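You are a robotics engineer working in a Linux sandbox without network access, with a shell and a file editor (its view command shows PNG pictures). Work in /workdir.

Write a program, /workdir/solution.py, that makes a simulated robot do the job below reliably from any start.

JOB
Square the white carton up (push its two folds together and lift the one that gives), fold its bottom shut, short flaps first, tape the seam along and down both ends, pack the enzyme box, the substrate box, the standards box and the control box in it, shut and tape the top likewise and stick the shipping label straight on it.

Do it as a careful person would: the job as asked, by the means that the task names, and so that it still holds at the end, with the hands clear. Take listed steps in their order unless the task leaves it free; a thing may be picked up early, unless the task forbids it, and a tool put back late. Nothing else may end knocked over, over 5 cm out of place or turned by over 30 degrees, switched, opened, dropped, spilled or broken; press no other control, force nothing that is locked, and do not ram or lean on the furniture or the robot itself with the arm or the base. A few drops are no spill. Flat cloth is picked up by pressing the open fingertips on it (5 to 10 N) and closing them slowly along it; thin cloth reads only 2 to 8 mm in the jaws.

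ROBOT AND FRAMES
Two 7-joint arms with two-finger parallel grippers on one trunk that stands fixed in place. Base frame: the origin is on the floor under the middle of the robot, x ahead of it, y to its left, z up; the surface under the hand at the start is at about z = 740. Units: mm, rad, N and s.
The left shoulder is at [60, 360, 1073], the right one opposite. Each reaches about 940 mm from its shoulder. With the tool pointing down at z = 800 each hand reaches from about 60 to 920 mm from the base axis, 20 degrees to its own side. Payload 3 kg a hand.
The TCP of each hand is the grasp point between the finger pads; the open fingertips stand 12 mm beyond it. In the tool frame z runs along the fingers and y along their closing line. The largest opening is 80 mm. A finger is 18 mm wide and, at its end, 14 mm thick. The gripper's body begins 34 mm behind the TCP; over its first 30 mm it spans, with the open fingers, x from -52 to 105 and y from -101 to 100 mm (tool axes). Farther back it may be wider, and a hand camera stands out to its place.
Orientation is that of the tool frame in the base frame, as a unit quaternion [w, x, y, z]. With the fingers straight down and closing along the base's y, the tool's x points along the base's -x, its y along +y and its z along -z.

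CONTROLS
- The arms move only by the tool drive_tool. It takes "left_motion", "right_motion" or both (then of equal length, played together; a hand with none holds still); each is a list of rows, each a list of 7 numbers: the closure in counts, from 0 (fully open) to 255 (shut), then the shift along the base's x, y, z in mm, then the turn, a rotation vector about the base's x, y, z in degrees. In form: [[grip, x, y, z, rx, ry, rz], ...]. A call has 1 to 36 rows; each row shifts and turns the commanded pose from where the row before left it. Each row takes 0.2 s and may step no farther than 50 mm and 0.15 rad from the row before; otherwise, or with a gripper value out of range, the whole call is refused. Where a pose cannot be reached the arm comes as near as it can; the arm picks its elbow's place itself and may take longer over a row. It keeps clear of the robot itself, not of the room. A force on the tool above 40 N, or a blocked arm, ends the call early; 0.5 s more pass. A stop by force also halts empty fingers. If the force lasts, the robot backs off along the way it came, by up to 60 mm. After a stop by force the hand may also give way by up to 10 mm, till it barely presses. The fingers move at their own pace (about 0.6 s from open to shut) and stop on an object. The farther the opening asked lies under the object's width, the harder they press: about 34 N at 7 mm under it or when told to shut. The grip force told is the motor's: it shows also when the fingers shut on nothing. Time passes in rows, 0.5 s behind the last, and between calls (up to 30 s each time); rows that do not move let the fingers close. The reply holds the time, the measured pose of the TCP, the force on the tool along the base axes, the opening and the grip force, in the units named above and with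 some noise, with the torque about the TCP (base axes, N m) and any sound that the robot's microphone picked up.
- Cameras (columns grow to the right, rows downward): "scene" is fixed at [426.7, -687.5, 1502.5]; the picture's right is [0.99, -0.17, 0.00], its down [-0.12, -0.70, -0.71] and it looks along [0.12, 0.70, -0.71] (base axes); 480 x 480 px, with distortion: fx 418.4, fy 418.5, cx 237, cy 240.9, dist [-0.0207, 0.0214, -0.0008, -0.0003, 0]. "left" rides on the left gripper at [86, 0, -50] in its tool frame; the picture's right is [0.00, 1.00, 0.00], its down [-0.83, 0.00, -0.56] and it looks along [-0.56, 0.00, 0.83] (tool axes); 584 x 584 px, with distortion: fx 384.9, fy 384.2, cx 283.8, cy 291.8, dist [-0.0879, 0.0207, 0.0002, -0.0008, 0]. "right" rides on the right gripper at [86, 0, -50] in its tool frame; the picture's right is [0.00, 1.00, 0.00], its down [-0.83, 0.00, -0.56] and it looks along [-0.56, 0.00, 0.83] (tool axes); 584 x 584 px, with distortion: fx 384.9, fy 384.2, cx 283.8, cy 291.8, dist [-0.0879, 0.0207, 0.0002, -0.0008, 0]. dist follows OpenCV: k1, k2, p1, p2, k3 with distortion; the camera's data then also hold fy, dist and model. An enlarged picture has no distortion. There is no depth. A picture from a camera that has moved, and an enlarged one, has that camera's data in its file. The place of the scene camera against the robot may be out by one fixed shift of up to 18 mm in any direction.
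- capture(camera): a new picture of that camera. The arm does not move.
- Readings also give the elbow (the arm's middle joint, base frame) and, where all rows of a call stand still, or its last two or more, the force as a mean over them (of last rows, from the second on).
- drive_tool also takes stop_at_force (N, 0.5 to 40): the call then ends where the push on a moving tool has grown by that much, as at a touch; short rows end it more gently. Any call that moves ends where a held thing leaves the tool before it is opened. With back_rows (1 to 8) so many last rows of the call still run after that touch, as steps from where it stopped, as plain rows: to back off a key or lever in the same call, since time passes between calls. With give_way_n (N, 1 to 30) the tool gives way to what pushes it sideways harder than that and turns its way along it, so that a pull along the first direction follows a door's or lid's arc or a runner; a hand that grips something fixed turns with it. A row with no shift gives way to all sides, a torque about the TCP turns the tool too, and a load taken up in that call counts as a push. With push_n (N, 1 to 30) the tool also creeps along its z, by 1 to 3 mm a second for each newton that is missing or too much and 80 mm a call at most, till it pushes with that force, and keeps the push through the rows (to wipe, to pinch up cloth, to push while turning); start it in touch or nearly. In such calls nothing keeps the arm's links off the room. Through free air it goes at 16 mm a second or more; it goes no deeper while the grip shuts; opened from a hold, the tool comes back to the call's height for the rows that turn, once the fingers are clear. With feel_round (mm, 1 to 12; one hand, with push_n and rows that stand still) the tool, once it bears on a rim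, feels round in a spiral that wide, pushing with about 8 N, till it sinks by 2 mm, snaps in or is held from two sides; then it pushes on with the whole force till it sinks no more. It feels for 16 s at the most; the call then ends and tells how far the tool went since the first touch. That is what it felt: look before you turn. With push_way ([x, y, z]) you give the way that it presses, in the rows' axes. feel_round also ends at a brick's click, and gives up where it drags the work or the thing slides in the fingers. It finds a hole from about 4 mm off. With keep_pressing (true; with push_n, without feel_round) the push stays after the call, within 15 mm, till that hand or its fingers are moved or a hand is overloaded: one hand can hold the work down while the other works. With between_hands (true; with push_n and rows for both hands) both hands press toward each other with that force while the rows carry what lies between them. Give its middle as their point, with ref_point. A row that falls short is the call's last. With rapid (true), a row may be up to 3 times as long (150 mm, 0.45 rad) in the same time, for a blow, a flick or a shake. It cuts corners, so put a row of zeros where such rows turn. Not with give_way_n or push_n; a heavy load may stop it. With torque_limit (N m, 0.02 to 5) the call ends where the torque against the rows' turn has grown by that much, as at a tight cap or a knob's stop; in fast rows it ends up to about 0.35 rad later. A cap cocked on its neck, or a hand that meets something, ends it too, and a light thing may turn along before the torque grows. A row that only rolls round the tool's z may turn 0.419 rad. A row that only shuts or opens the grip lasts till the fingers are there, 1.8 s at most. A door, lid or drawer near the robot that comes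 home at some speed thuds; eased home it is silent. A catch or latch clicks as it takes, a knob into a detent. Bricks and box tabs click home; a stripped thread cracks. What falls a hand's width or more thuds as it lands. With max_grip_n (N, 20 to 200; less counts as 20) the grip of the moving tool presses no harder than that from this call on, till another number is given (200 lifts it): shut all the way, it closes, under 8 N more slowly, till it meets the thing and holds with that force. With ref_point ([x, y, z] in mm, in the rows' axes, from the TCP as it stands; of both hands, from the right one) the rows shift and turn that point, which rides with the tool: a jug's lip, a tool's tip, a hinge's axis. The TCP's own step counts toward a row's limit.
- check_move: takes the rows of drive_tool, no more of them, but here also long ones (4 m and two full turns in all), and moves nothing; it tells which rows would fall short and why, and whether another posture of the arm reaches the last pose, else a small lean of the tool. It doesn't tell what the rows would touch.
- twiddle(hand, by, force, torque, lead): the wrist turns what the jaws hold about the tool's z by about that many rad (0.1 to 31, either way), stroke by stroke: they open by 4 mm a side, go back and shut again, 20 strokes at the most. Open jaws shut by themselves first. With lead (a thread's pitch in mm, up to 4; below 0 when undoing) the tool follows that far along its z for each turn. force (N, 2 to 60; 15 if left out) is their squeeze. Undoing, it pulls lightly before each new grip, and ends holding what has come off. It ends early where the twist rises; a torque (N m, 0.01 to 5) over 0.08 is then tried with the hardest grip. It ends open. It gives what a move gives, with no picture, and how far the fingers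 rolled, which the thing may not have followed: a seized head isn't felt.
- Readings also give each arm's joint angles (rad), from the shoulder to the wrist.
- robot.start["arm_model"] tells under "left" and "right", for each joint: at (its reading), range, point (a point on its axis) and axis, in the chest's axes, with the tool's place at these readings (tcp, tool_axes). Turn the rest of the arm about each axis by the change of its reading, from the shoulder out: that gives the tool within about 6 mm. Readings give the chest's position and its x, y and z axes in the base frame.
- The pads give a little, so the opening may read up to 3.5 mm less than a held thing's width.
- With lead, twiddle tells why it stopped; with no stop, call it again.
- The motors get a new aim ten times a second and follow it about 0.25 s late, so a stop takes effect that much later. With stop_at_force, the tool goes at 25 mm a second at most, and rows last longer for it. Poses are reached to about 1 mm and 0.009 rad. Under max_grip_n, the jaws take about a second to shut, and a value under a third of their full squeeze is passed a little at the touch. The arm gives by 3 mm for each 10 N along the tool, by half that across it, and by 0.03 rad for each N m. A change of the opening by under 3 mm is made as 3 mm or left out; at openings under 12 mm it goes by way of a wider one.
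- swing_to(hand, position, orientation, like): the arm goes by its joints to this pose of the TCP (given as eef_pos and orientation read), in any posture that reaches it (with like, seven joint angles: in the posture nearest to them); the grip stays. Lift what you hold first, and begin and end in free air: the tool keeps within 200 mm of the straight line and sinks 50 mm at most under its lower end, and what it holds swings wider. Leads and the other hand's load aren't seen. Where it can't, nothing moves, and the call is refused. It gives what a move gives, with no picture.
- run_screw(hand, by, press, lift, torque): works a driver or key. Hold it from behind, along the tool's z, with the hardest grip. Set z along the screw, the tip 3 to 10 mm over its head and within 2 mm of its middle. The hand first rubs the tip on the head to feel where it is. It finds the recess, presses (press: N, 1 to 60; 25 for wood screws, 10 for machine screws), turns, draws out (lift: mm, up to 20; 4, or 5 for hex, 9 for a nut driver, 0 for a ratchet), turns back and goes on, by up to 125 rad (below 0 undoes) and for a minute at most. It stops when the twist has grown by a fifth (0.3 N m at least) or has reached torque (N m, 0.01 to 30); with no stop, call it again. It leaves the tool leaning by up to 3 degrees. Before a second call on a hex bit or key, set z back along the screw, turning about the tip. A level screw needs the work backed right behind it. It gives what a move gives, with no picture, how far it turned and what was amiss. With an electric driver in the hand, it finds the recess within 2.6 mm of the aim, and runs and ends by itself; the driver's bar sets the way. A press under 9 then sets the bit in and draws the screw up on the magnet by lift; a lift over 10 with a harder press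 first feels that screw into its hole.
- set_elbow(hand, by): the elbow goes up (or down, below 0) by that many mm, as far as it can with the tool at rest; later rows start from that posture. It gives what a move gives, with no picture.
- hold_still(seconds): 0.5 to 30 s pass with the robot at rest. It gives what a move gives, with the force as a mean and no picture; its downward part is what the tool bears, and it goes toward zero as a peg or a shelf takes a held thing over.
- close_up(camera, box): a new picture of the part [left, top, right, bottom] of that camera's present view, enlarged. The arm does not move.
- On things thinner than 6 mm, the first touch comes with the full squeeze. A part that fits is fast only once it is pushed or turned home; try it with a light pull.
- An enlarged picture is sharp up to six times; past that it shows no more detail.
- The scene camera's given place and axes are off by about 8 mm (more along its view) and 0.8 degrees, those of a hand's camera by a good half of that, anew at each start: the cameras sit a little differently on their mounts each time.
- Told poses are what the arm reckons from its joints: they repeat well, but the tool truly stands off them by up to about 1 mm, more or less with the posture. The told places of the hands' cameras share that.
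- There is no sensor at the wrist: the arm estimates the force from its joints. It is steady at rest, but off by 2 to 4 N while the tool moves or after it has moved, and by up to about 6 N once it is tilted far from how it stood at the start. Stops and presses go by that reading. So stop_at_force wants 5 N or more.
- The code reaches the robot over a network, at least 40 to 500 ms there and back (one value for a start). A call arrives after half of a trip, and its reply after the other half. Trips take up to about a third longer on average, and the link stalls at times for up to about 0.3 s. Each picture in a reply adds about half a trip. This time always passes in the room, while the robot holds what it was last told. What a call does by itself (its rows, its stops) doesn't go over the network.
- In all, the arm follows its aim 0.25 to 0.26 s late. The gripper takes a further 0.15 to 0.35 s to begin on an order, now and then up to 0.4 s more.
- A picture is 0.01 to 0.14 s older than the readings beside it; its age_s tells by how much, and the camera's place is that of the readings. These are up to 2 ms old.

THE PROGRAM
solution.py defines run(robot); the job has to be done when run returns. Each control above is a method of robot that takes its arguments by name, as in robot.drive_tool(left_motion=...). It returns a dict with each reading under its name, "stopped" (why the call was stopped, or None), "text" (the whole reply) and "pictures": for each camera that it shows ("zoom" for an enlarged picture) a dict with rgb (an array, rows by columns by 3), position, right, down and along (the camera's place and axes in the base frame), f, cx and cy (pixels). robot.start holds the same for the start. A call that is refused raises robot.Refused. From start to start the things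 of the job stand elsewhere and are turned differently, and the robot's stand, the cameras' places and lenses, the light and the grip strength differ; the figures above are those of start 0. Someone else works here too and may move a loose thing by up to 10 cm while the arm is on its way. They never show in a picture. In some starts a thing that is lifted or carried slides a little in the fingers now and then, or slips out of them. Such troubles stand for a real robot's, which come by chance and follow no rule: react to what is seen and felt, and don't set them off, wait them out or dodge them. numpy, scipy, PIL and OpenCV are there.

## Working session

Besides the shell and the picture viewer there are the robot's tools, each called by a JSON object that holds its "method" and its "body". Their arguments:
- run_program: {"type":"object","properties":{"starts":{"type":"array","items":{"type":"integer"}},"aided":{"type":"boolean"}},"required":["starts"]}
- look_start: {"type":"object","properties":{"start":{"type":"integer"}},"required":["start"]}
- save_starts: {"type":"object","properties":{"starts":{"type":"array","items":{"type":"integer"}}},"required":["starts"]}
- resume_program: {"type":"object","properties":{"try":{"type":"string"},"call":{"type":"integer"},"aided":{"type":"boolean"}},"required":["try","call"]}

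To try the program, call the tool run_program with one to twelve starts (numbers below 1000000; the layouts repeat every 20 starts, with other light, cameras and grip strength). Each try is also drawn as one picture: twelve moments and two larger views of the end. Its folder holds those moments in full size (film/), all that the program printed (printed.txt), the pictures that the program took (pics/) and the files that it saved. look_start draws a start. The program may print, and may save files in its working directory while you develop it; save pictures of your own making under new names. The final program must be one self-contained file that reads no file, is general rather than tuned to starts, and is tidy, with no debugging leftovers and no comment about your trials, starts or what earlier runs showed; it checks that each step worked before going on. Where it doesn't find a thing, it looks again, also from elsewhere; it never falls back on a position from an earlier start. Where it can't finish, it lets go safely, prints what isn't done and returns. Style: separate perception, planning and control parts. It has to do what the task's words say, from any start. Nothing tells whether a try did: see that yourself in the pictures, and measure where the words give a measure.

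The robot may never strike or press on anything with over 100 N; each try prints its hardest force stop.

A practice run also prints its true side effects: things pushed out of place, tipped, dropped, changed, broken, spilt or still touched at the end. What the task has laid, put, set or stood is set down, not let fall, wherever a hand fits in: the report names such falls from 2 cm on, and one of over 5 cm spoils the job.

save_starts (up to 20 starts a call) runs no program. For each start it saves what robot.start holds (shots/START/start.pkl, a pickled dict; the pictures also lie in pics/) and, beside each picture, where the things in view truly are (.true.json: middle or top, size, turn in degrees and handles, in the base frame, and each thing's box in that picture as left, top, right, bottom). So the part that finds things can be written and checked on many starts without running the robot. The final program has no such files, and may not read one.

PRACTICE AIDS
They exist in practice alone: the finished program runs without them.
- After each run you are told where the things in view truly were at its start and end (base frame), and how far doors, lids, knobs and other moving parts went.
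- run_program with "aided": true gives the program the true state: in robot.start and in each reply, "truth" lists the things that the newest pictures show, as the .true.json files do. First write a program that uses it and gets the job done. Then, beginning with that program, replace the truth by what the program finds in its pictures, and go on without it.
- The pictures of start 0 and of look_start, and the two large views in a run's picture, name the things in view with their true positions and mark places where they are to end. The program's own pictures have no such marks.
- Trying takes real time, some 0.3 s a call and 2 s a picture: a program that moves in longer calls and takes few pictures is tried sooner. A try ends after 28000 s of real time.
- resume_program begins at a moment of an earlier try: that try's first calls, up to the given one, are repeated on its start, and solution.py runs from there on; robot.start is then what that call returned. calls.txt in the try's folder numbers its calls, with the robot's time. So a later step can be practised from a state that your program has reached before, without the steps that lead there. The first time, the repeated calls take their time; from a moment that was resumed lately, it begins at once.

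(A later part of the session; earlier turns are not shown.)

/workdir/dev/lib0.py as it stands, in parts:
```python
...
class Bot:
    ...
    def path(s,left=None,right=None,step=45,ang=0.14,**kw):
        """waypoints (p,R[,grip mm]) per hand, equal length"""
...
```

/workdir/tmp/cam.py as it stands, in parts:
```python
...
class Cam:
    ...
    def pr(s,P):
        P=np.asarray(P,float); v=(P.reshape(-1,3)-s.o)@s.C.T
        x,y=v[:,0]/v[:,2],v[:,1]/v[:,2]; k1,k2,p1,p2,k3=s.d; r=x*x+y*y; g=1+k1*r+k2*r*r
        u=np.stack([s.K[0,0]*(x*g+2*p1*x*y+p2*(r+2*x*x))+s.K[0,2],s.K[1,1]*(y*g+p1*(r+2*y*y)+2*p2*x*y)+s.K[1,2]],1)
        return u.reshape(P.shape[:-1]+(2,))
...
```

{"method": "run_program", "body": {"starts": [13,14,15,16,17,18,19], "aided": true}}

```text
start 13: the program ran to its end; ended at 12 s after 12 calls; force stops 0; side effects: none; picture: runs/032_start13/film.png
truly, at the start (base frame, mm): white carton middle [447.0, 215.0, 742.0], turned -95.0 degrees; enzyme box middle [634.0, 376.0, 758.0], turned -49.0 degrees; white carton inside top [403.0, 219.0, 828.0], turned -95.0 degrees; substrate box middle [379.0, 421.0, 759.0], turned -101.0 degrees; standards box middle [532.0, 445.0, 757.0], turned 119.0 degrees; control box middle [671.0, 238.0, 756.0], turned 163.0 degrees; shipping label middle [523.0, -329.0, 815.0], turned -88.0 degrees; white carton back top flap middle [527.0, 39.0, 752.0], turned to 0.0 degrees (shut 90.0, open 0.0); blue tape gun middle [568.0, -162.0, 769.0], turned -8.0 degrees; leaflet middle [887.0, 128.0, 873.0], turned -87.0 degrees; white carton back wall middle [434.0, 46.0, 752.0], turned to 178.0 degrees (shut 90.0, open 0.0); white carton left bottom flap middle [360.0, 257.0, 749.0],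 turned to 0.0 degrees (shut 90.0, open 0.0); white carton front top flap middle [541.0, 208.0, 742.0], turned to 0.0 degrees (shut 90.0, open 0.0); white carton left wall middle [450.0, 250.0, 749.0], turned to 2.0 degrees (shut 90.0, open 0.0); white carton front bottom flap middle [353.0, 223.0, 742.0], turned to 0.0 degrees (shut 90.0, open 0.0); white carton left top flap middle [539.0, 243.0, 749.0], turned to 0.0 degrees (shut 90.0, open 0.0)
truly, at the end (base frame, mm): white carton middle [447.0, 215.0, 742.0], turned -95.0 degrees; enzyme box middle [634.0, 376.0, 758.0], turned -49.0 degrees; white carton inside top [403.0, 219.0, 828.0], turned -95.0 degrees; substrate box middle [379.0, 421.0, 759.0], turned -101.0 degrees; standards box middle [532.0, 445.0, 757.0], turned 119.0 degrees; control box middle [671.0, 238.0, 756.0], turned 163.0 degrees; shipping label middle [523.0, -329.0, 815.0], turned -88.0 degrees; label feeder middle [549.0, -329.0, 777.0], turned -88.0 degrees; blue tape gun middle [568.0, -162.0, 769.0], turned -8.0 degrees; white carton back top flap middle [527.0, 39.0, 752.0], turned to 0.0 degrees (shut 90.0, open 0.0)
truly, parts that move: white carton back top flap turns from 90 (shut) to 0 (open) degrees: 0 at the start, 0 to 0 on the way, 0 at the end; white carton back wall turns from 90 (shut) to 0 (open) degrees: 178 at the start, 178 to 178 on the way, 178 at the end; white carton left bottom flap turns from 90 (shut) to 0 (open) degrees: 0 at the start, 0 to 0 on the way, 0 at the end; white carton front top flap turns from 90 (shut) to 0 (open) degrees: 0 at the start, 0 to 0 on the way, 0 at the end; white carton left wall turns from 90 (shut) to 0 (open) degrees: 2 at the start, 2 to 2 on the way, 2 at the end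; white carton front bottom flap turns from 90 (shut) to 0 (open) degrees: 0 at the start, 0 to 0 on the way, 0 at the end; white carton left top flap turns from 90 (shut) to 0 (open) degrees: 0 at the start, 0 to 0 on the way, 0 at the end

start 14: the program ran to its end; ended at 14 s after 12 calls; force stops 0; side effects: none; picture: runs/032_start14/film.png
truly, at the start (base frame, mm): white carton middle [550.0, 170.0, 742.0], turned -90.0 degrees; enzyme box middle [482.0, 365.0, 758.0], turned 105.0 degrees; white carton inside top [505.0, 170.0, 828.0], turned -90.0 degrees; substrate box middle [726.0, 345.0, 759.0], turned -146.0 degrees; standards box middle [548.0, 518.0, 757.0], turned -81.0 degrees; control box middle [696.0, 509.0, 756.0], turned 125.0 degrees; shipping label middle [575.0, -370.0, 815.0], turned -90.0 degrees; white carton back wall middle [550.0, 0.0, 752.0], turned to 178.0 degrees (shut 90.0, open 0.0); white carton back bottom flap middle [456.0, 0.0, 752.0], turned to 0.0 degrees (shut 90.0, open 0.0); white carton right wall middle [550.0, -35.0, 745.0], turned to 2.0 degrees (shut 90.0, open 0.0); white carton right bottom flap middle [460.0, -35.0, 745.0], turned to -0.0 degrees (shut 90.0, open 0.0); white carton back top flap middle [644.0, 0.0, 752.0], turned to 0.0 degrees (shut 90.0, open 0.0); white carton right top flap middle [640.0, -35.0, 745.0], turned to -0.0 degrees (shut 90.0, open 0.0); white carton left bottom flap middle [460.0, 205.0, 749.0], turned to 0.0 degrees (shut 90.0, open 0.0); white carton left wall middle [550.0, 205.0, 749.0], turned to 2.0 degrees (shut 90.0, open 0.0); white carton front bottom flap middle [456.0, 170.0, 742.0], turned to 0.0 degrees (shut 90.0, open 0.0)
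truly, at the end (base frame, mm): enzyme box middle [482.0, 365.0, 758.0], turned 105.0 degrees; white carton inside top [505.0, 170.0, 828.0], turned -90.0 degrees; substrate box middle [726.0, 345.0, 759.0], turned -146.0 degrees; standards box middle [548.0, 518.0, 757.0], turned -81.0 degrees; control box middle [696.0, 509.0, 756.0], turned 125.0 degrees; shipping label middle [575.0, -370.0, 815.0], turned -90.0 degrees; label feeder middle [601.0, -370.0, 777.0], turned -90.0 degrees; blue tape gun middle [558.0, -215.0, 769.0], turned 0.0 degrees; white carton right wall middle [550.0, -35.0, 745.0], turned to 2.0 degrees (shut 90.0, open 0.0); white carton right bottom flap middle [460.0, -35.0, 745.0], turned to -0.0 degrees (shut 90.0, open 0.0); white carton back wall middle [550.0, 0.0, 752.0], turned to 178.0 degrees (shut 90.0, open 0.0)
truly, parts that move: white carton back wall turns from 90 (shut) to 0 (open) degrees: 178 at the start, 178 to 178 on the way, 178 at the end; white carton back bottom flap turns from 90 (shut) to 0 (open) degrees: 0 at the start, 0 to 0 on the way, 0 at the end; white carton right wall turns from 90 (shut) to 0 (open) degrees: 2 at the start, 2 to 2 on the way, 2 at the end; white carton right bottom flap turns from 90 (shut) to 0 (open) degrees: -0 at the start, -0 to -0 on the way, -0 at the end; white carton back top flap turns from 90 (shut) to 0 (open) degrees: 0 at the start, 0 to 0 on the way, 0 at the end; white carton right top flap turns from 90 (shut) to 0 (open) degrees: -0 at the start, -0 to -0 on the way, -0 at the end; white carton left bottom flap turns from 90 (shut) to 0 (open) degrees: 0 at the start, 0 to 0 on the way, 0 at the end; white carton left wall turns from 90 (shut) to 0 (open) degrees: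 2 at the start, 2 to 2 on the way, 2 at the end

start 15: the program ran to its end; ended at 15 s after 12 calls; force stops 0; side effects: none; picture: runs/032_start15/film.png
truly, at the start (base frame, mm): white carton middle [500.0, 70.0, 742.0], turned -90.0 degrees; enzyme box middle [364.0, 362.0, 758.0], turned -82.0 degrees; white carton inside top [455.0, 70.0, 828.0], turned -90.0 degrees; substrate box middle [729.0, 388.0, 759.0], turned -176.0 degrees; standards box middle [570.0, 240.0, 757.0], turned -164.0 degrees; control box middle [688.0, 179.0, 756.0], turned 36.0 degrees; shipping label middle [525.0, -470.0, 815.0], turned -90.0 degrees; white carton back bottom flap middle [406.0, -100.0, 752.0], turned to 0.0 degrees (shut 90.0, open 0.0); white carton right bottom flap middle [410.0, -135.0, 745.0], turned to -0.0 degrees (shut 90.0, open 0.0); white carton back wall middle [500.0, -100.0, 752.0], turned to 178.0 degrees (shut 90.0, open 0.0); white carton right wall middle [500.0, -135.0, 745.0], turned to 2.0 degrees (shut 90.0, open 0.0); white carton left wall middle [500.0, 105.0, 749.0], turned to 2.0 degrees (shut 90.0, open 0.0); white carton left top flap middle [590.0, 105.0, 749.0], turned to 0.0 degrees (shut 90.0, open 0.0); white carton front bottom flap middle [406.0, 70.0, 742.0], turned to 0.0 degrees (shut 90.0, open 0.0); white carton left bottom flap middle [410.0, 105.0, 749.0], turned to 0.0 degrees (shut 90.0, open 0.0); white carton back top flap middle [594.0, -100.0, 752.0], turned to 0.0 degrees (shut 90.0, open 0.0)
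truly, at the end (base frame, mm): enzyme box middle [364.0, 362.0, 758.0], turned -82.0 degrees; white carton inside top [455.0, 70.0, 828.0], turned -90.0 degrees; substrate box middle [729.0, 388.0, 759.0], turned -176.0 degrees; standards box middle [570.0, 240.0, 757.0], turned -164.0 degrees; control box middle [688.0, 179.0, 756.0], turned 36.0 degrees; shipping label middle [525.0, -470.0, 815.0], turned -90.0 degrees; blue tape gun middle [509.0, -315.0, 769.0], turned 0.0 degrees; label feeder middle [551.0, -470.0, 777.0], turned -90.0 degrees; white carton right wall middle [500.0, -135.0, 745.0], turned to 2.0 degrees (shut 90.0, open 0.0); white carton right top flap middle [590.0, -135.0, 745.0], turned to -0.0 degrees (shut 90.0, open 0.0); white carton right bottom flap middle [410.0, -135.0, 745.0], turned to -0.0 degrees (shut 90.0, open 0.0); white carton back wall middle [500.0, -100.0, 752.0], turned to 178.0 degrees (shut 90.0, open 0.0); white carton back top flap middle [594.0, -100.0, 752.0], turned to 0.0 degrees (shut 90.0, open 0.0); white carton back bottom flap middle [406.0, -100.0, 752.0], turned to 0.0 degrees (shut 90.0, open 0.0); white carton left top flap middle [590.0, 105.0, 749.0], turned to 0.0 degrees (shut 90.0, open 0.0)
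truly, parts that move: white carton back bottom flap turns from 90 (shut) to 0 (open) degrees: 0 at the start, 0 to 0 on the way, 0 at the end; white carton right bottom flap turns from 90 (shut) to 0 (open) degrees: -0 at the start, -0 to -0 on the way, -0 at the end; white carton back wall turns from 90 (shut) to 0 (open) degrees: 178 at the start, 178 to 178 on the way, 178 at the end; white carton right wall turns from 90 (shut) to 0 (open) degrees: 2 at the start, 2 to 2 on the way, 2 at the end; white carton left wall turns from 90 (shut) to 0 (open) degrees: 2 at the start, 2 to 2 on the way, 2 at the end; white carton left top flap turns from 90 (shut) to 0 (open) degrees: 0 at the start, 0 to 0 on the way, 0 at the end; white carton front bottom flap turns from 90 (shut) to 0 (open) degrees: 0 at the start, 0 to 0 on the way, 0 at the end; white carton left bottom flap turns from 90 (shut) to 0 (open) degrees: 0 at the start, 0 to 0 on the way, 0 at the end

start 16: the program ran to its end; ended at 13 s after 12 calls; force stops 0; side effects: none; picture: runs/032_start16/film.png
truly, at the start (base frame, mm): white carton middle [461.0, 32.0, 742.0], turned -72.0 degrees; enzyme box middle [596.0, 233.0, 758.0], turned -71.0 degrees; white carton inside top [418.0, 18.0, 828.0], turned -72.0 degrees; substrate box middle [706.0, 419.0, 759.0], turned 120.0 degrees; standards box middle [699.0, 258.0, 757.0], turned 46.0 degrees; control box middle [442.0, 305.0, 756.0], turned -153.0 degrees; blue tape gun middle [610.0, -289.0, 769.0], turned 1.0 degrees; white carton left top flap middle [536.0, 93.0, 749.0], turned to 0.0 degrees (shut 90.0, open 0.0); white carton left wall middle [450.0, 65.0, 749.0], turned to 2.0 degrees (shut 90.0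, open 0.0); white carton back top flap middle [602.0, -101.0, 752.0], turned to 0.0 degrees (shut 90.0, open 0.0); white carton front top flap middle [550.0, 60.0, 742.0], turned to 0.0 degrees (shut 90.0, open 0.0); white carton left bottom flap middle [365.0, 37.0, 749.0], turned to 0.0 degrees (shut 90.0, open 0.0); white carton back wall middle [513.0, -130.0, 752.0], turned to 178.0 degrees (shut 90.0, open 0.0); leaflet middle [893.0, -69.0, 873.0], turned -94.0 degrees; white carton front bottom flap middle [372.0, 3.0, 742.0], turned to 0.0 degrees (shut 90.0, open 0.0); white carton back bottom flap middle [424.0, -159.0, 752.0], turned to 0.0 degrees (shut 90.0, open 0.0)
truly, at the end (base frame, mm): white carton middle [461.0, 32.0, 742.0], turned -72.0 degrees; enzyme box middle [596.0, 233.0, 758.0], turned -71.0 degrees; white carton inside top [418.0, 18.0, 828.0], turned -72.0 degrees; substrate box middle [706.0, 419.0, 759.0], turned 120.0 degrees; standards box middle [699.0, 258.0, 757.0], turned 46.0 degrees; control box middle [442.0, 305.0, 756.0], turned -153.0 degrees; shipping label middle [415.0, -490.0, 815.0], turned -124.0 degrees; blue tape gun middle [610.0, -289.0, 769.0], turned 1.0 degrees; label feeder middle [437.0, -504.0, 777.0], turned -124.0 degrees; white carton right bottom flap middle [438.0, -191.0, 745.0], turned to -0.0 degrees (shut 90.0, open 0.0); white carton right wall middle [524.0, -164.0, 745.0], turned to 2.0 degrees (shut 90.0, open 0.0); white carton back bottom flap middle [424.0, -159.0, 752.0], turned to 0.0 degrees (shut 90.0, open 0.0); white carton back wall middle [513.0, -130.0, 752.0], turned to 178.0 degrees (shut 90.0, open 0.0); white carton right top flap middle [610.0, -136.0, 745.0], turned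 to -0.0 degrees (shut 90.0, open 0.0); white carton back top flap middle [602.0, -101.0, 752.0], turned to 0.0 degrees (shut 90.0, open 0.0); white carton left top flap middle [536.0, 93.0, 749.0], turned to 0.0 degrees (shut 90.0, open 0.0)
truly, parts that move: white carton left top flap turns from 90 (shut) to 0 (open) degrees: 0 at the start, 0 to 0 on the way, 0 at the end; white carton left wall turns from 90 (shut) to 0 (open) degrees: 2 at the start, 2 to 2 on the way, 2 at the end; white carton back top flap turns from 90 (shut) to 0 (open) degrees: 0 at the start, 0 to 0 on the way, 0 at the end; white carton front top flap turns from 90 (shut) to 0 (open) degrees: 0 at the start, 0 to 0 on the way, 0 at the end; white carton left bottom flap turns from 90 (shut) to 0 (open) degrees: 0 at the start, 0 to 0 on the way, 0 at the end; white carton back wall turns from 90 (shut) to 0 (open) degrees: 178 at the start, 178 to 178 on the way, 178 at the end; white carton front bottom flap turns from 90 (shut) to 0 (open) degrees: 0 at the start, 0 to 0 on the way, 0 at the end; white carton back bottom flap turns from 90 (shut) to 0 (open) degrees: 0 at the start, 0 to 0 on the way, 0 at the end

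start 17: the program ran to its end; ended at 18 s after 12 calls; force stops 0; side effects: none; picture: runs/032_start17/film.png
truly, at the start (base frame, mm): white carton middle [576.0, 72.0, 742.0], turned -106.0 degrees; enzyme box middle [745.0, 268.0, 758.0], turned 99.0 degrees; white carton inside top [534.0, 85.0, 828.0], turned -106.0 degrees; substrate box middle [609.0, 460.0, 759.0], turned 34.0 degrees; standards box middle [744.0, 433.0, 757.0], turned -77.0 degrees; control box middle [664.0, 315.0, 756.0], turned 9.0 degrees; shipping label middle [527.0, -496.0, 815.0], turned -91.0 degrees; white carton back wall middle [528.0, -91.0, 752.0], turned to 178.0 degrees (shut 90.0, open 0.0); white carton right wall middle [518.0, -124.0, 745.0], turned to 2.0 degrees (shut 90.0, open 0.0); white carton back top flap middle [618.0, -117.0, 752.0], turned to 0.0 degrees (shut 90.0, open 0.0); white carton right top flap middle [605.0, -150.0, 745.0], turned to -0.0 degrees (shut 90.0, open 0.0); white carton back bottom flap middle [438.0, -64.0, 752.0], turned to 0.0 degrees (shut 90.0, open 0.0); white carton right bottom flap middle [432.0, -99.0, 745.0], turned to -0.0 degrees (shut 90.0, open 0.0); white carton left bottom flap middle [500.0, 131.0, 749.0], turned to 0.0 degrees (shut 90.0, open 0.0); white carton front top flap middle [666.0, 46.0, 742.0], turned to 0.0 degrees (shut 90.0, open 0.0); white carton left wall middle [586.0, 106.0, 749.0], turned to 2.0 degrees (shut 90.0, open 0.0)
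truly, at the end (base frame, mm): enzyme box middle [745.0, 268.0, 758.0], turned 99.0 degrees; white carton inside top [534.0, 85.0, 828.0], turned -106.0 degrees; substrate box middle [609.0, 460.0, 759.0], turned 34.0 degrees; standards box middle [744.0, 433.0, 757.0], turned -77.0 degrees; control box middle [664.0, 315.0, 756.0], turned 9.0 degrees; shipping label middle [527.0, -496.0, 815.0], turned -91.0 degrees; blue tape gun middle [622.0, -318.0, 769.0], turned -3.0 degrees; label feeder middle [553.0, -496.0, 777.0], turned -91.0 degrees; white carton right wall middle [518.0, -124.0, 745.0], turned to 2.0 degrees (shut 90.0, open 0.0); white carton right top flap middle [605.0, -150.0, 745.0], turned to -0.0 degrees (shut 90.0, open 0.0); white carton back wall middle [528.0, -91.0, 752.0], turned to 178.0 degrees (shut 90.0, open 0.0); white carton back top flap middle [618.0, -117.0, 752.0], turned to 0.0 degrees (shut 90.0, open 0.0); white carton right bottom flap middle [432.0, -99.0, 745.0], turned to -0.0 degrees (shut 90.0, open 0.0); white carton back bottom flap middle [438.0, -64.0, 752.0], turned to 0.0 degrees (shut 90.0, open 0.0); white carton left wall middle [586.0, 106.0, 749.0], turned to 2.0 degrees (shut 90.0, open 0.0)
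truly, parts that move: white carton back wall turns from 90 (shut) to 0 (open) degrees: 178 at the start, 178 to 178 on the way, 178 at the end; white carton right wall turns from 90 (shut) to 0 (open) degrees: 2 at the start, 2 to 2 on the way, 2 at the end; white carton back top flap turns from 90 (shut) to 0 (open) degrees: 0 at the start, 0 to 0 on the way, 0 at the end; white carton right top flap turns from 90 (shut) to 0 (open) degrees: -0 at the start, -0 to -0 on the way, -0 at the end; white carton back bottom flap turns from 90 (shut) to 0 (open) degrees: 0 at the start, 0 to 0 on the way, 0 at the end; white carton right bottom flap turns from 90 (shut) to 0 (open) degrees: -0 at the start, -0 to -0 on the way, -0 at the end; white carton left bottom flap turns from 90 (shut) to 0 (open) degrees: 0 at the start, 0 to 0 on the way, 0 at the end; white carton front top flap turns from 90 (shut) to 0 (open) degrees: 0 at the start, 0 to 0 on the way, 0 at the end

start 18: the program ran to its end; ended at 16 s after 12 calls; force stops 0; side effects: none; picture: runs/032_start18/film.png
truly, at the start (base frame, mm): white carton middle [489.0, 163.0, 742.0], turned -87.0 degrees; enzyme box middle [668.0, 262.0, 758.0], turned 76.0 degrees; white carton inside top [444.0, 160.0, 828.0], turned -87.0 degrees; substrate box middle [551.0, 452.0, 759.0], turned 168.0 degrees; standards box middle [717.0, 26.0, 757.0], turned 63.0 degrees; control box middle [761.0, 227.0, 756.0], turned 70.0 degrees; shipping label middle [517.0, -406.0, 815.0], turned -64.0 degrees; blue tape gun middle [575.0, -188.0, 769.0], turned -15.0 degrees; white carton back wall middle [499.0, -6.0, 752.0], turned to 178.0 degrees (shut 90.0, open 0.0); white carton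 back bottom flap middle [405.0, -12.0, 752.0], turned to 0.0 degrees (shut 90.0, open 0.0); white carton back top flap middle [593.0, -1.0, 752.0], turned to 0.0 degrees (shut 90.0, open 0.0); white carton left bottom flap middle [397.0, 193.0, 749.0], turned to 0.0 degrees (shut 90.0, open 0.0); white carton left wall middle [487.0, 198.0, 749.0], turned to 2.0 degrees (shut 90.0, open 0.0); white carton front bottom flap middle [395.0, 158.0, 742.0], turned to 0.0 degrees (shut 90.0, open 0.0); white carton left top flap middle [577.0, 203.0, 749.0], turned to 0.0 degrees (shut 90.0, open 0.0); label feeder middle [540.0, -395.0, 777.0], turned -64.0 degrees
truly, at the end (base frame, mm): white carton middle [489.0, 163.0, 742.0], turned -87.0 degrees; enzyme box middle [668.0, 262.0, 758.0], turned 76.0 degrees; white carton inside top [444.0, 160.0, 828.0], turned -87.0 degrees; substrate box middle [551.0, 452.0, 759.0], turned 168.0 degrees; standards box middle [717.0, 26.0, 757.0], turned 63.0 degrees; control box middle [761.0, 227.0, 756.0], turned 70.0 degrees; shipping label middle [517.0, -406.0, 815.0], turned -64.0 degrees; label feeder middle [540.0, -395.0, 777.0], turned -64.0 degrees; blue tape gun middle [575.0, -188.0, 769.0], turned -15.0 degrees; white carton right wall middle [501.0, -42.0, 745.0], turned to 2.0 degrees (shut 90.0, open 0.0); white carton right bottom flap middle [411.0, -47.0, 745.0], turned to -0.0 degrees (shut 90.0, open 0.0)
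truly, parts that move: white carton back wall turns from 90 (shut) to 0 (open) degrees: 178 at the start, 178 to 178 on the way, 178 at the end; white carton back bottom flap turns from 90 (shut) to 0 (open) degrees: 0 at the start, 0 to 0 on the way, 0 at the end; white carton back top flap turns from 90 (shut) to 0 (open) degrees: 0 at the start, 0 to 0 on the way, 0 at the end; white carton left bottom flap turns from 90 (shut) to 0 (open) degrees: 0 at the start, 0 to 0 on the way, 0 at the end; white carton left wall turns from 90 (shut) to 0 (open) degrees: 2 at the start, 2 to 2 on the way, 2 at the end; white carton front bottom flap turns from 90 (shut) to 0 (open) degrees: 0 at the start, 0 to 0 on the way, 0 at the end; white carton left top flap turns from 90 (shut) to 0 (open) degrees: 0 at the start, 0 to 0 on the way, 0 at the end; white carton front top flap turns from 90 (shut) to 0 (open) degrees: 0 at the start, 0 to 0 on the way, 0 at the end

start 19: the program ran to its end; ended at 17 s after 12 calls; force stops 0; side effects: none; picture: runs/032_start19/film.png
truly, at the start (base frame, mm): white carton middle [501.0, 270.0, 742.0], turned -109.0 degrees; enzyme box middle [416.0, 507.0, 758.0], turned 65.0 degrees; white carton inside top [458.0, 285.0, 828.0], turned -109.0 degrees; substrate box middle [728.0, 378.0, 759.0], turned 134.0 degrees; standards box middle [660.0, 552.0, 757.0], turned 56.0 degrees; control box middle [555.0, 465.0, 756.0], turned 134.0 degrees; shipping label middle [519.0, -377.0, 815.0], turned -129.0 degrees; white carton back top flap middle [533.0, 79.0, 752.0], turned to 0.0 degrees (shut 90.0, open 0.0); white carton back wall middle [445.0, 110.0, 752.0], turned to 178.0 degrees (shut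 90.0, open 0.0); white carton left bottom flap middle [427.0, 333.0, 749.0], turned to 0.0 degrees (shut 90.0, open 0.0); white carton left wall middle [512.0, 304.0, 749.0], turned to 2.0 degrees (shut 90.0, open 0.0); white carton back bottom flap middle [356.0, 141.0, 752.0], turned to 0.0 degrees (shut 90.0, open 0.0); white carton front bottom flap middle [412.0, 301.0, 742.0], turned to 0.0 degrees (shut 90.0, open 0.0); blue tape gun middle [557.0, -201.0, 769.0], turned 3.0 degrees; white carton left top flap middle [597.0, 274.0, 749.0], turned to 0.0 degrees (shut 90.0, open 0.0); white carton front top flap middle [589.0, 240.0, 742.0], turned to 0.0 degrees (shut 90.0, open 0.0)
truly, at the end (base frame, mm): white carton inside top [458.0, 285.0, 828.0], turned -109.0 degrees; substrate box middle [728.0, 378.0, 759.0], turned 134.0 degrees; standards box middle [660.0, 552.0, 757.0], turned 56.0 degrees; control box middle [555.0, 465.0, 756.0], turned 134.0 degrees; shipping label middle [519.0, -377.0, 815.0], turned -129.0 degrees; label feeder middle [539.0, -393.0, 777.0], turned -129.0 degrees; blue tape gun middle [557.0, -201.0, 769.0], turned 3.0 degrees; white carton back top flap middle [533.0, 79.0, 752.0], turned to 0.0 degrees (shut 90.0, open 0.0)
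truly, parts that move: white carton back top flap turns from 90 (shut) to 0 (open) degrees: 0 at the start, 0 to 0 on the way, 0 at the end; white carton back wall turns from 90 (shut) to 0 (open) degrees: 178 at the start, 178 to 178 on the way, 178 at the end; white carton left bottom flap turns from 90 (shut) to 0 (open) degrees: 0 at the start, 0 to 0 on the way, 0 at the end; white carton left wall turns from 90 (shut) to 0 (open) degrees: 2 at the start, 2 to 2 on the way, 2 at the end; white carton back bottom flap turns from 90 (shut) to 0 (open) degrees: 0 at the start, 0 to 0 on the way, 0 at the end; white carton front bottom flap turns from 90 (shut) to 0 (open) degrees: 0 at the start, 0 to 0 on the way, 0 at the end; white carton left top flap turns from 90 (shut) to 0 (open) degrees: 0 at the start, 0 to 0 on the way, 0 at the end; white carton front top flap turns from 90 (shut) to 0 (open) degrees: 0 at the start, 0 to 0 on the way, 0 at the end
```

```bash
cd /workdir/dev && for f in e6 e7 e8 e9 e10 e11; do echo "## $f"; cat $f.py; done; cat ../tmp/cam.py; cat ../tmp/packsearch.py
```

```text
## e6
sn=lambda a:np.sin(np.radians(a)); cs_=lambda a:np.cos(np.radians(a))
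def close_long(b):
    m,e,n,h=upright(b); m[2]=h
    RL=lean(-n,-28); pl=m+n*0-Z*5-RL@A(-9,0,12)
    def tip(out,a,dr=0):
        d=Z*cs_(a)-out*sn(a); R=lean(out,np.interp(a,(-26,0,45),(40,28,20))); return m+out*86.75+d*(85.5+dr)-R@A(0,0,12),R,60
    def P(out,a,r=55,gap=0):
        d=Z*cs_(a)-out*sn(a); f=out*cs_(a)+Z*sn(a)
        R=lean(out,np.interp(a,(-30,60),(55,35))); return m+out*86.75+d*r+f*(1.75+gap+5)-R@A(-4,0,7),R,70
    b.path(left=[(pl+Z*130+n*20,RL,80)]); b.st()
    b.path(left=[(pl+Z*30,RL),(pl,RL)],step=15); b.cs('hold'); b.cap('left')
    b.path(right=[tip(-n,-26,50),tip(-n,-26,8)]); b.st();  b.cap('right')
    b.path(right=[tip(-n,-26,-2)],step=2); b.cs('tip')
    for a0,a1 in((-26,-14),(-14,0),(0,14),(14,30),(30,44)):
        stop=b.path(right=[tip(-n,a,-3) for a in range(a0+2,a1+1,2)]); b.cs(a1); assert not stop
    b.cap('right')
    b.path(left=[(pl+Z*130+n*70,RL),(m+n*200+Z*150,DOWN)]); b.cs('left off')
    b.path(right=[P(-n,a,75) for a in range(48,91,3)]); b.by('right',-Z*3); b.cs('r shut')
    b.path(left=[(P(n,-30,70,30)[0]+Z*60,)+P(n,-30)[1:],P(n,-30,70,30),P(n,-30,70,5)])
    for a0,a1 in((-30,0),(0,20),(20,50),(50,90)):
        stop=b.path(left=[P(n,a,np.interp(a,(30,90),(70,45))) for a in range(a0+2,a1+1,2)]); b.cs(a1); assert not stop
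    b.st(); b.cap('left')
    b.path(left=[P(n,a,45) for a in range(90,35,-5)],right=[P(-n,a,75) for a in range(90,35,-5)]); b.path(**{k:[(b.cmd[k][0]+Z*70+s*n*150,None)] for k,s in(('left',1),('right',-1))}); b.cs('rel')
def run(robot):
    b=Bot(robot); b.cap('scene'); b.go('right',(546,-200,1100),lean(-Y,20)); close_long(b); b.cap('scene')
## e7
sn=lambda a:np.sin(np.radians(a)); cs_=lambda a:np.cos(np.radians(a))
def crease(b,s,wmin):
    m,e,n,h=upright(b); out=e*s; H=m+out*123.5+n*23; H[2]=h-3.5; R=lean(-n,0)
    P=lambda w,dep,gap=0:(H-out*(w/2-gap)+Z*(12-dep),R,w)
    b.path(right=[P(72,-130,8),P(72,-25,8)]); b.path(right=[P(72,38,8)],step=8); b.cs('in')
    for w in (64,56,48,40,33,27,22,17):
        if w<wmin: break
        b.path(right=[P(w,38)]*2); b.cs(f"w{w} {b.last['right_grip_width']} {b.last['right_gripper_force']}")
    b.cap('right')
    b.path(right=[P(w,38,3) for w in (30,40,50,60,70)]+[P(72,-30,8)],step=10); b.by('right',Z*100); b.cs('rel')
def run(robot):
    b=Bot(robot); b.cap('scene'); crease(b,1,17); crease(b,-1,27); b.by('right',(0,-200,50)); long_flaps(b,1); b.cap('scene')
## e8
def run(robot):
    b=Bot(robot); b.cap('scene'); b.go('right',(600,-330,1000),DOWN); b.cap('right')
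    gun_grab(b); gs(b,'lift'); hold_down(b); b.st()
    m,e,n,h=upright(b); m[2]=h+1.75
    b.path(right=[(b.cmd['right'][0]+A(-100,0,200),None),gun_pose(b,m+e*100-n*250+Z*40,-e,0),gun_pose(b,m+e*150+Z*40,-e,0)],step=30,ang=.1); gs(b,'up'); b.st(); b.cap('left'); b.zoom_at(m+e*100,200); b.cs()
    b.path(right=[gun_pose(b,m+e*150-Z*55,-e,0)],step=20); gs(b,'down'); b.zoom_at(m+e*100,200)
## e9
sn=lambda a:np.sin(np.radians(a)); cs_=lambda a:np.cos(np.radians(a))
def run(robot):
    b=Bot(robot); b.cap('scene'); gx,gz=-35,40.4
    b.roller=DOWN.T@(A(141.5,-50.5,29)-A(gx,-18,gz)); b.gc=DOWN.T@(A(0,0,29)-A(gx,-18,gz))
    m,e,n,h=upright(b); m[2]=h+1.75
    G=lambda x,z,l=0:gun_pose(b,m+e*x+Z*z,-e,l)
    b.cmd['right']=G(50,9,-10); b.cmd['left']=(b.cmd['left'][0]-Z*7.7,b.cmd['left'][1])
    b.by('left',Z*30,step=5)
    R=lean(n,35); p=m+e*60+n*62+Z*5-R@A(4,0,7)
    b.path(left=[(b.cmd['left'][0]+n*160+Z*10,None),(p+n*80+Z*40,R,60),(p+Z*10,R)],step=25); b.go('left',p-Z*5,step=3)
    b.path(right=[G(-60,9,10),G(-121,9,20)],step=8); gs(b,'end')
    for a,r,l in((30,9,30),(60,10,45),(90,12,55)):
        b.path(right=[G(-122-r*sn(a),r*cs_(a)-a/30,l)],step=3,ang=.05); gs(b,f'edge{a}')
    for x,z in ((133,-8),(131,-12),(131,-25),(130,-28),(130,-40),(128.5,-43),(128.5,-58),(128.5,-75)):
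        b.path(right=[G(-x,z,55)],step=4); gs(b,f'wall {x} {z}')
    b.zoom_at(m-e*130-Z*40,100)
    for l in (46,43,41,38):
        b.path(right=[G(-131,-75,l)]*2,ang=.02); gs(b,l)
        if 'snap' in b.last['text']: break
    b.zoom_at(m-e*130-Z*40,100)
    b.path(right=[G(-180,-60,40)],step=5); gs(b,'off'); b.cs()
    b.by('left',Z*30+n*30); b.by('left',Z*100+n*100)
    b.path(right=[G(-180,60,30),(A(500,-300,1100),None),(A(629.5,-351.3,900),DOWN)],step=30,ang=.1); b.go('right',(629.5,-351.3,790),step=20); b.go('right',(629.5,-351.3,779),step=3); b.path(right=[(None,None,60)]*4); b.by('right',Z*200)
    b.go('right',*cam_pose(m-e*300+Z*100-n*50,m-e*120-Z*30,-n)); b.cap('right'); b.go('right',(500,-250,1100),DOWN); b.cap('scene'); b.cs()
## e10
def run(robot):
    b=Bot(robot); b.cap('scene'); gx,gz=-35,40.4
    b.roller=DOWN.T@(A(141.5,-50.5,29)-A(gx,-18,gz)); b.gc=DOWN.T@(A(0,0,29)-A(gx,-18,gz))
    b.T['white carton back wall']={'centre':[550.5,-38,876]}; m,e,n,h=upright(b); m[2]=h+1.75
    G=lambda x,z,l=0:gun_pose(b,m+e*x+Z*z,-e,l)
    for z in (-48,-60,-70,-80,-86,-92):
        b.path(right=[G(-132,z,52)],step=4)
        for l in (46,43,41):
            b.path(right=[G(-134,z,l)]*3,ang=.02); print(z,l,b.F('right'))
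            if 'snap' in b.last['text']: b.zoom_at(m-e*130-Z*40,100); return
## e11
def flip(b,q):
    m,e,n,h=upright(b); c0=m+Z*109; c1=A(*q,820); Q=Rot.from_matrix(frame(Z,n).T).as_rotvec()
    def P(out,c,phi,gap,k=0):
        t=20*cs_(phi); R=rot(n,phi)@lean(out,90-t); W=Rot.from_rotvec(Q*k).as_matrix()
        return c+W@(out*(88.5+5+gap)-R@A(-4*np.clip(t/3,-1,1)*-1*0,0,7)+out*4*abs(sn(t))),W@R,80
    both=lambda L,**k:b.path(left=[P(n,*x) for x in L],right=[P(-n,*x) for x in L],**k)
    both([(c0+Z*150,0,70),(c0,0,30)]); b.st(); both([(c0,0,4)],step=10); both([(c0,0,-3.5)],step=2); b.cs('squeezed')
    up=(c0+c1)/2; up[2]=925
    both([(c0+Z*30,0,-3.5)]+[(np.array([np.interp(p,(0,40,130,180),v) for v in zip(c0+Z*30,up,up,c1+Z*25)]),p,-3.5,p/180) for p in range(6,91,6)],step=15); b.cs('90'); b.cap('scene')
    both([(np.array([np.interp(p,(0,40,130,180),v) for v in zip(c0+Z*30,up,up,c1+Z*25)]),p,-3.5,p/180) for p in range(96,181,6)],step=15); b.cs('180')
    both([(c1-Z*.5,180,-3.5,1)],step=4); b.cs('down'); b.st(); b.cap('scene')
    both([(c1,180,10,1)],step=4); both([(c1+Z*30,180,80,1),(c1+Z*200,180,140,1)]); both([(c1+Z*200,p,140,1) for p in (120,60,0)]); b.cs('free')
def run(robot):
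    b=Bot(robot); b.cap('scene'); flip(b,(540,50)); spread(b,72,.5); b.go('right',(500,-250,1100),DOWN); b.go('left',(550,450,1050),DOWN); b.cap('scene'); b.cs()
import cv2,json,numpy as np
class Cam:
    def __init__(s,f):
        s.im=cv2.imread(f); c=s.c=json.load(open(f[:-3]+'json')); s.C=np.array([c['right'],c['down'],c['along']]); s.o=np.array(c['position'])
        s.K=np.array([[c['f'],0,c['cx']],[0,c.get('fy',c['f']),c['cy']],[0,0,1]]); s.d=np.array(c.get('dist',[0]*5),float)
    def pr(s,P):
        P=np.asarray(P,float); v=(P.reshape(-1,3)-s.o)@s.C.T
        x,y=v[:,0]/v[:,2],v[:,1]/v[:,2]; k1,k2,p1,p2,k3=s.d; r=x*x+y*y; g=1+k1*r+k2*r*r
        u=np.stack([s.K[0,0]*(x*g+2*p1*x*y+p2*(r+2*x*x))+s.K[0,2],s.K[1,1]*(y*g+p1*(r+2*y*y)+2*p2*x*y)+s.K[1,2]],1)
        return u.reshape(P.shape[:-1]+(2,))
    def ray(s,u):
        n=cv2.undistortPoints(np.array(u,float).reshape(-1,1,2),s.K,s.d).reshape(-1,2); d=np.c_[n,np.ones(len(n))]@s.C; return d[0]/np.linalg.norm(d[0])
    def at(s,u,z): d=s.ray(u); return s.o+d*(z-s.o[2])/d[2]
    def ortho(s,o,a,b,W,H,res):
        i,j=np.meshgrid(np.arange(int(W*res))/res,np.arange(int(H*res))/res)
        P=np.array(o,float)+i[...,None]*np.array(a,float)+j[...,None]*np.array(b,float); u=s.pr(P).astype(np.float32)
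        return cv2.remap(s.im,u[...,0],u[...,1],cv2.INTER_CUBIC)
def tri(obs):
    M=0;r=0
    for c,u in obs: d=c.ray(u); Q=np.eye(3)-np.outer(d,d); M=M+Q; r=r+Q@c.o
    return np.linalg.solve(M,r)
import sys; sys.path.insert(0,'dev')
from lib0 import *
import itertools
def boxpts(lo,hi,n=6):
    g=[np.linspace(a,b,n) for a,b in zip(lo,hi)]; P=np.array(list(itertools.product(*g))); k=((P==lo)|(P==hi)).sum(1)>=2; return P[k]
ang=np.linspace(0,6.28,16)
BODY=np.vstack([boxpts((-18,-101,-100),(18,101,-34),14),boxpts((-52,-16,-80),(-28,16,-44)),boxpts((75,-13,-82),(111,13,-48))]+[np.c_[44*np.cos(ang),44*np.sin(ang),ang*0+z] for z in(-107,-130,-160,-200)])
def fingers(w): return np.array([(x,s*(w/2+k*np.interp(z,(-34,12),(26,14))),z) for x in(-9,0,9) for s in(-1,1) for k in(0,1) for z in(12,6,0,-6,-15,-34)])
def clear(P,sl,ss):
    out=[]
    for ax,half,sp in((0,120,ss),(1,85,sl)):
        a=np.abs(P[:,ax]); h=P[:,2]-103
        d1=np.hypot(half-a,np.maximum(h,0))*np.where((h<0)&(a>half),-1,1)
        u=(a-half)*np.sin(np.radians(sp))+h*np.cos(np.radians(sp)); v=-(a-half)*np.cos(np.radians(sp))+h*np.sin(np.radians(sp))
        d2=np.hypot(v,u-np.clip(u,0,86))*np.where((u>0)&(u<86)&(v<0),-1,1); out+=[d1.min(),d2.min()]
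    return np.array(out)
def dbox(P,lo,hi):
    d=np.maximum(A(lo)-P,P-A(hi)); return (np.linalg.norm(np.maximum(d,0),axis=1)+np.minimum(d.max(1),0)).min()
def hand(size,e0,n0,t,s,g,dep,side=1):
    L,W,H=size; Rb=rot(Y,-s*side); edge=A(e0*side,n0,3.5 if e0<36 else 7); R=Rb@lean(Y,-t); p=edge+Rb@A(side*W/2,-g,H-dep); return p,R
for ss in (0,37):
  for name,size,e0,s in(('row1 sub',(80,50,38),30,22),('row1 ctl',(60,40,32),30,22),('row1 ctl',(60,40,32),24,20),('row1 ctl',(60,40,32),24,25),('row2 std',(75,42,34),-12,0),('row2 enz',(70,45,36),-12,0),('row2 enz',(70,45,36),-8,6)):
    best=None; n0={80:34,60:46,75:39,70:42}[size[0]]
    for t in range(0,45,2):
        for dep in (0,):
            g=size[0]/2-14; p,R=hand(size,e0,n0,t,s,g,dep); P=p+BODY@R.T; c=clear(P,37,ss); o=dbox(P,(e0,-80,0),(e0+50,0,43)); 
            if 'row2' in name: o=min(o,dbox(P,(-80,-80,0),(-24,80,45)))
            sc=min(c.min(),o)
            if best is None or sc>best[0]: best=(round(sc,1),t,c,round(o,1),p)
    print(ss,name,e0,s,*best)
```

```bash
cd /workdir && cat > tmp/layouts.py <<'E'
import json,glob,sys,numpy as np,cv2
sys.path.insert(0,'tmp')
from cam import *
def rd(i): return glob.glob(f'runs/03[012]_start{i}')[0]
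ims=[]
for i in range(20):
    d=rd(i); T=json.load(open(d+'/truth.json'))
    fs=sorted(f for f in glob.glob(d+'/pics/*.png') if 'scene' not in f and '/000' not in f)
    res=.32; W,H=1600,1000
    acc=np.zeros((int(H*res),int(W*res),3));w=np.zeros(acc.shape[:2])
    ii,jj=np.meshgrid(np.arange(int(W*res))/res,np.arange(int(H*res))/res)
    P=np.stack([1150-jj,800-ii,740+0*ii],-1)
    for f in fs:
        c=Cam(f); v=(P-c.o)@c.C.T; u=c.pr(P).astype(np.float32)
        ok=(v[...,2]>0)&(np.abs(v[...,0]/v[...,2])<1)&(np.abs(v[...,1]/v[...,2])<1)&(u.min(-1)>0)&(u[...,0]<583)&(u[...,1]<430)
        q=ok*((c.o[2]-740)/np.linalg.norm(P-c.o,axis=-1))
        im=cv2.remap(cv2.GaussianBlur(c.im,(0,0),.8),u[...,0],u[...,1],1); m=q>w; acc[m]=im[m]; w[m]=q[m]
    im=acc.astype(np.uint8)
    for x in range(200,1101,100): cv2.line(im,(0,int((1150-x)*res)),(10,int((1150-x)*res)),(0,255,255)); cv2.putText(im,str(x//100),(12,int((1150-x)*res)+4),0,.35,(0,255,255))
    for y in range(-700,701,100): cv2.line(im,(int((800-y)*res),310),(int((800-y)*res),320),(0,255,255)); cv2.putText(im,str(y//100),(int((800-y)*res)-6,306),0,.35,(0,255,255))
    cv2.putText(im,str(i),(470,25),0,.8,(0,0,255),2); ims.append(im)
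    l=T.get('leaflet'); print(i,l and (l['centre'],l['yaw']),[n for n in T if 'carton' not in n and 'box' not in n])
for k in range(2):
    a=ims[k*10:k*10+10]+[ims[0]*0]*2
    cv2.imwrite(f'tmp/lay{k}.jpg',np.vstack([np.hstack(a[r*3:r*3+3]) for r in range(4)]))
E
python3 tmp/layouts.py
```

```text
0 None ['shipping label', 'label feeder', 'blue tape gun']
1 ([820.0, 100.0, 873.0], -102.0) ['shipping label', 'leaflet', 'blue tape gun', 'label feeder']
2 None ['shipping label', 'blue tape gun', 'label feeder']
3 None ['shipping label', 'blue tape gun', 'label feeder']
4 None ['shipping label', 'blue tape gun', 'label feeder']
5 ([838.0, -44.0, 873.0], -88.0) ['blue tape gun', 'leaflet', 'label feeder', 'shipping label']
6 ([863.0, 109.0, 873.0], -100.0) ['shipping label', 'blue tape gun', 'leaflet', 'label feeder']
7 ([809.0, 53.0, 873.0], -91.0) ['shipping label', 'blue tape gun', 'leaflet', 'label feeder']
8 None ['shipping label', 'blue tape gun', 'label feeder']
9 ([1004.0, -15.0, 873.0], -91.0) ['shipping label', 'blue tape gun', 'leaflet', 'label feeder']
10 None ['shipping label', 'blue tape gun', 'label feeder']
11 None ['shipping label', 'blue tape gun', 'label feeder']
12 ([885.0, -17.0, 873.0], -89.0) ['leaflet', 'blue tape gun', 'label feeder', 'shipping label']
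13 ([887.0, 128.0, 873.0], -87.0) ['shipping label', 'blue tape gun', 'leaflet', 'label feeder']
14 None ['shipping label', 'blue tape gun', 'label feeder']
15 None ['shipping label', 'blue tape gun', 'label feeder']
16 ([893.0, -69.0, 873.0], -94.0) ['blue tape gun', 'leaflet', 'label feeder', 'shipping label']
17 None ['shipping label', 'blue tape gun', 'label feeder']
18 None ['shipping label', 'blue tape gun', 'label feeder']
19 None ['shipping label', 'blue tape gun', 'label feeder']
```

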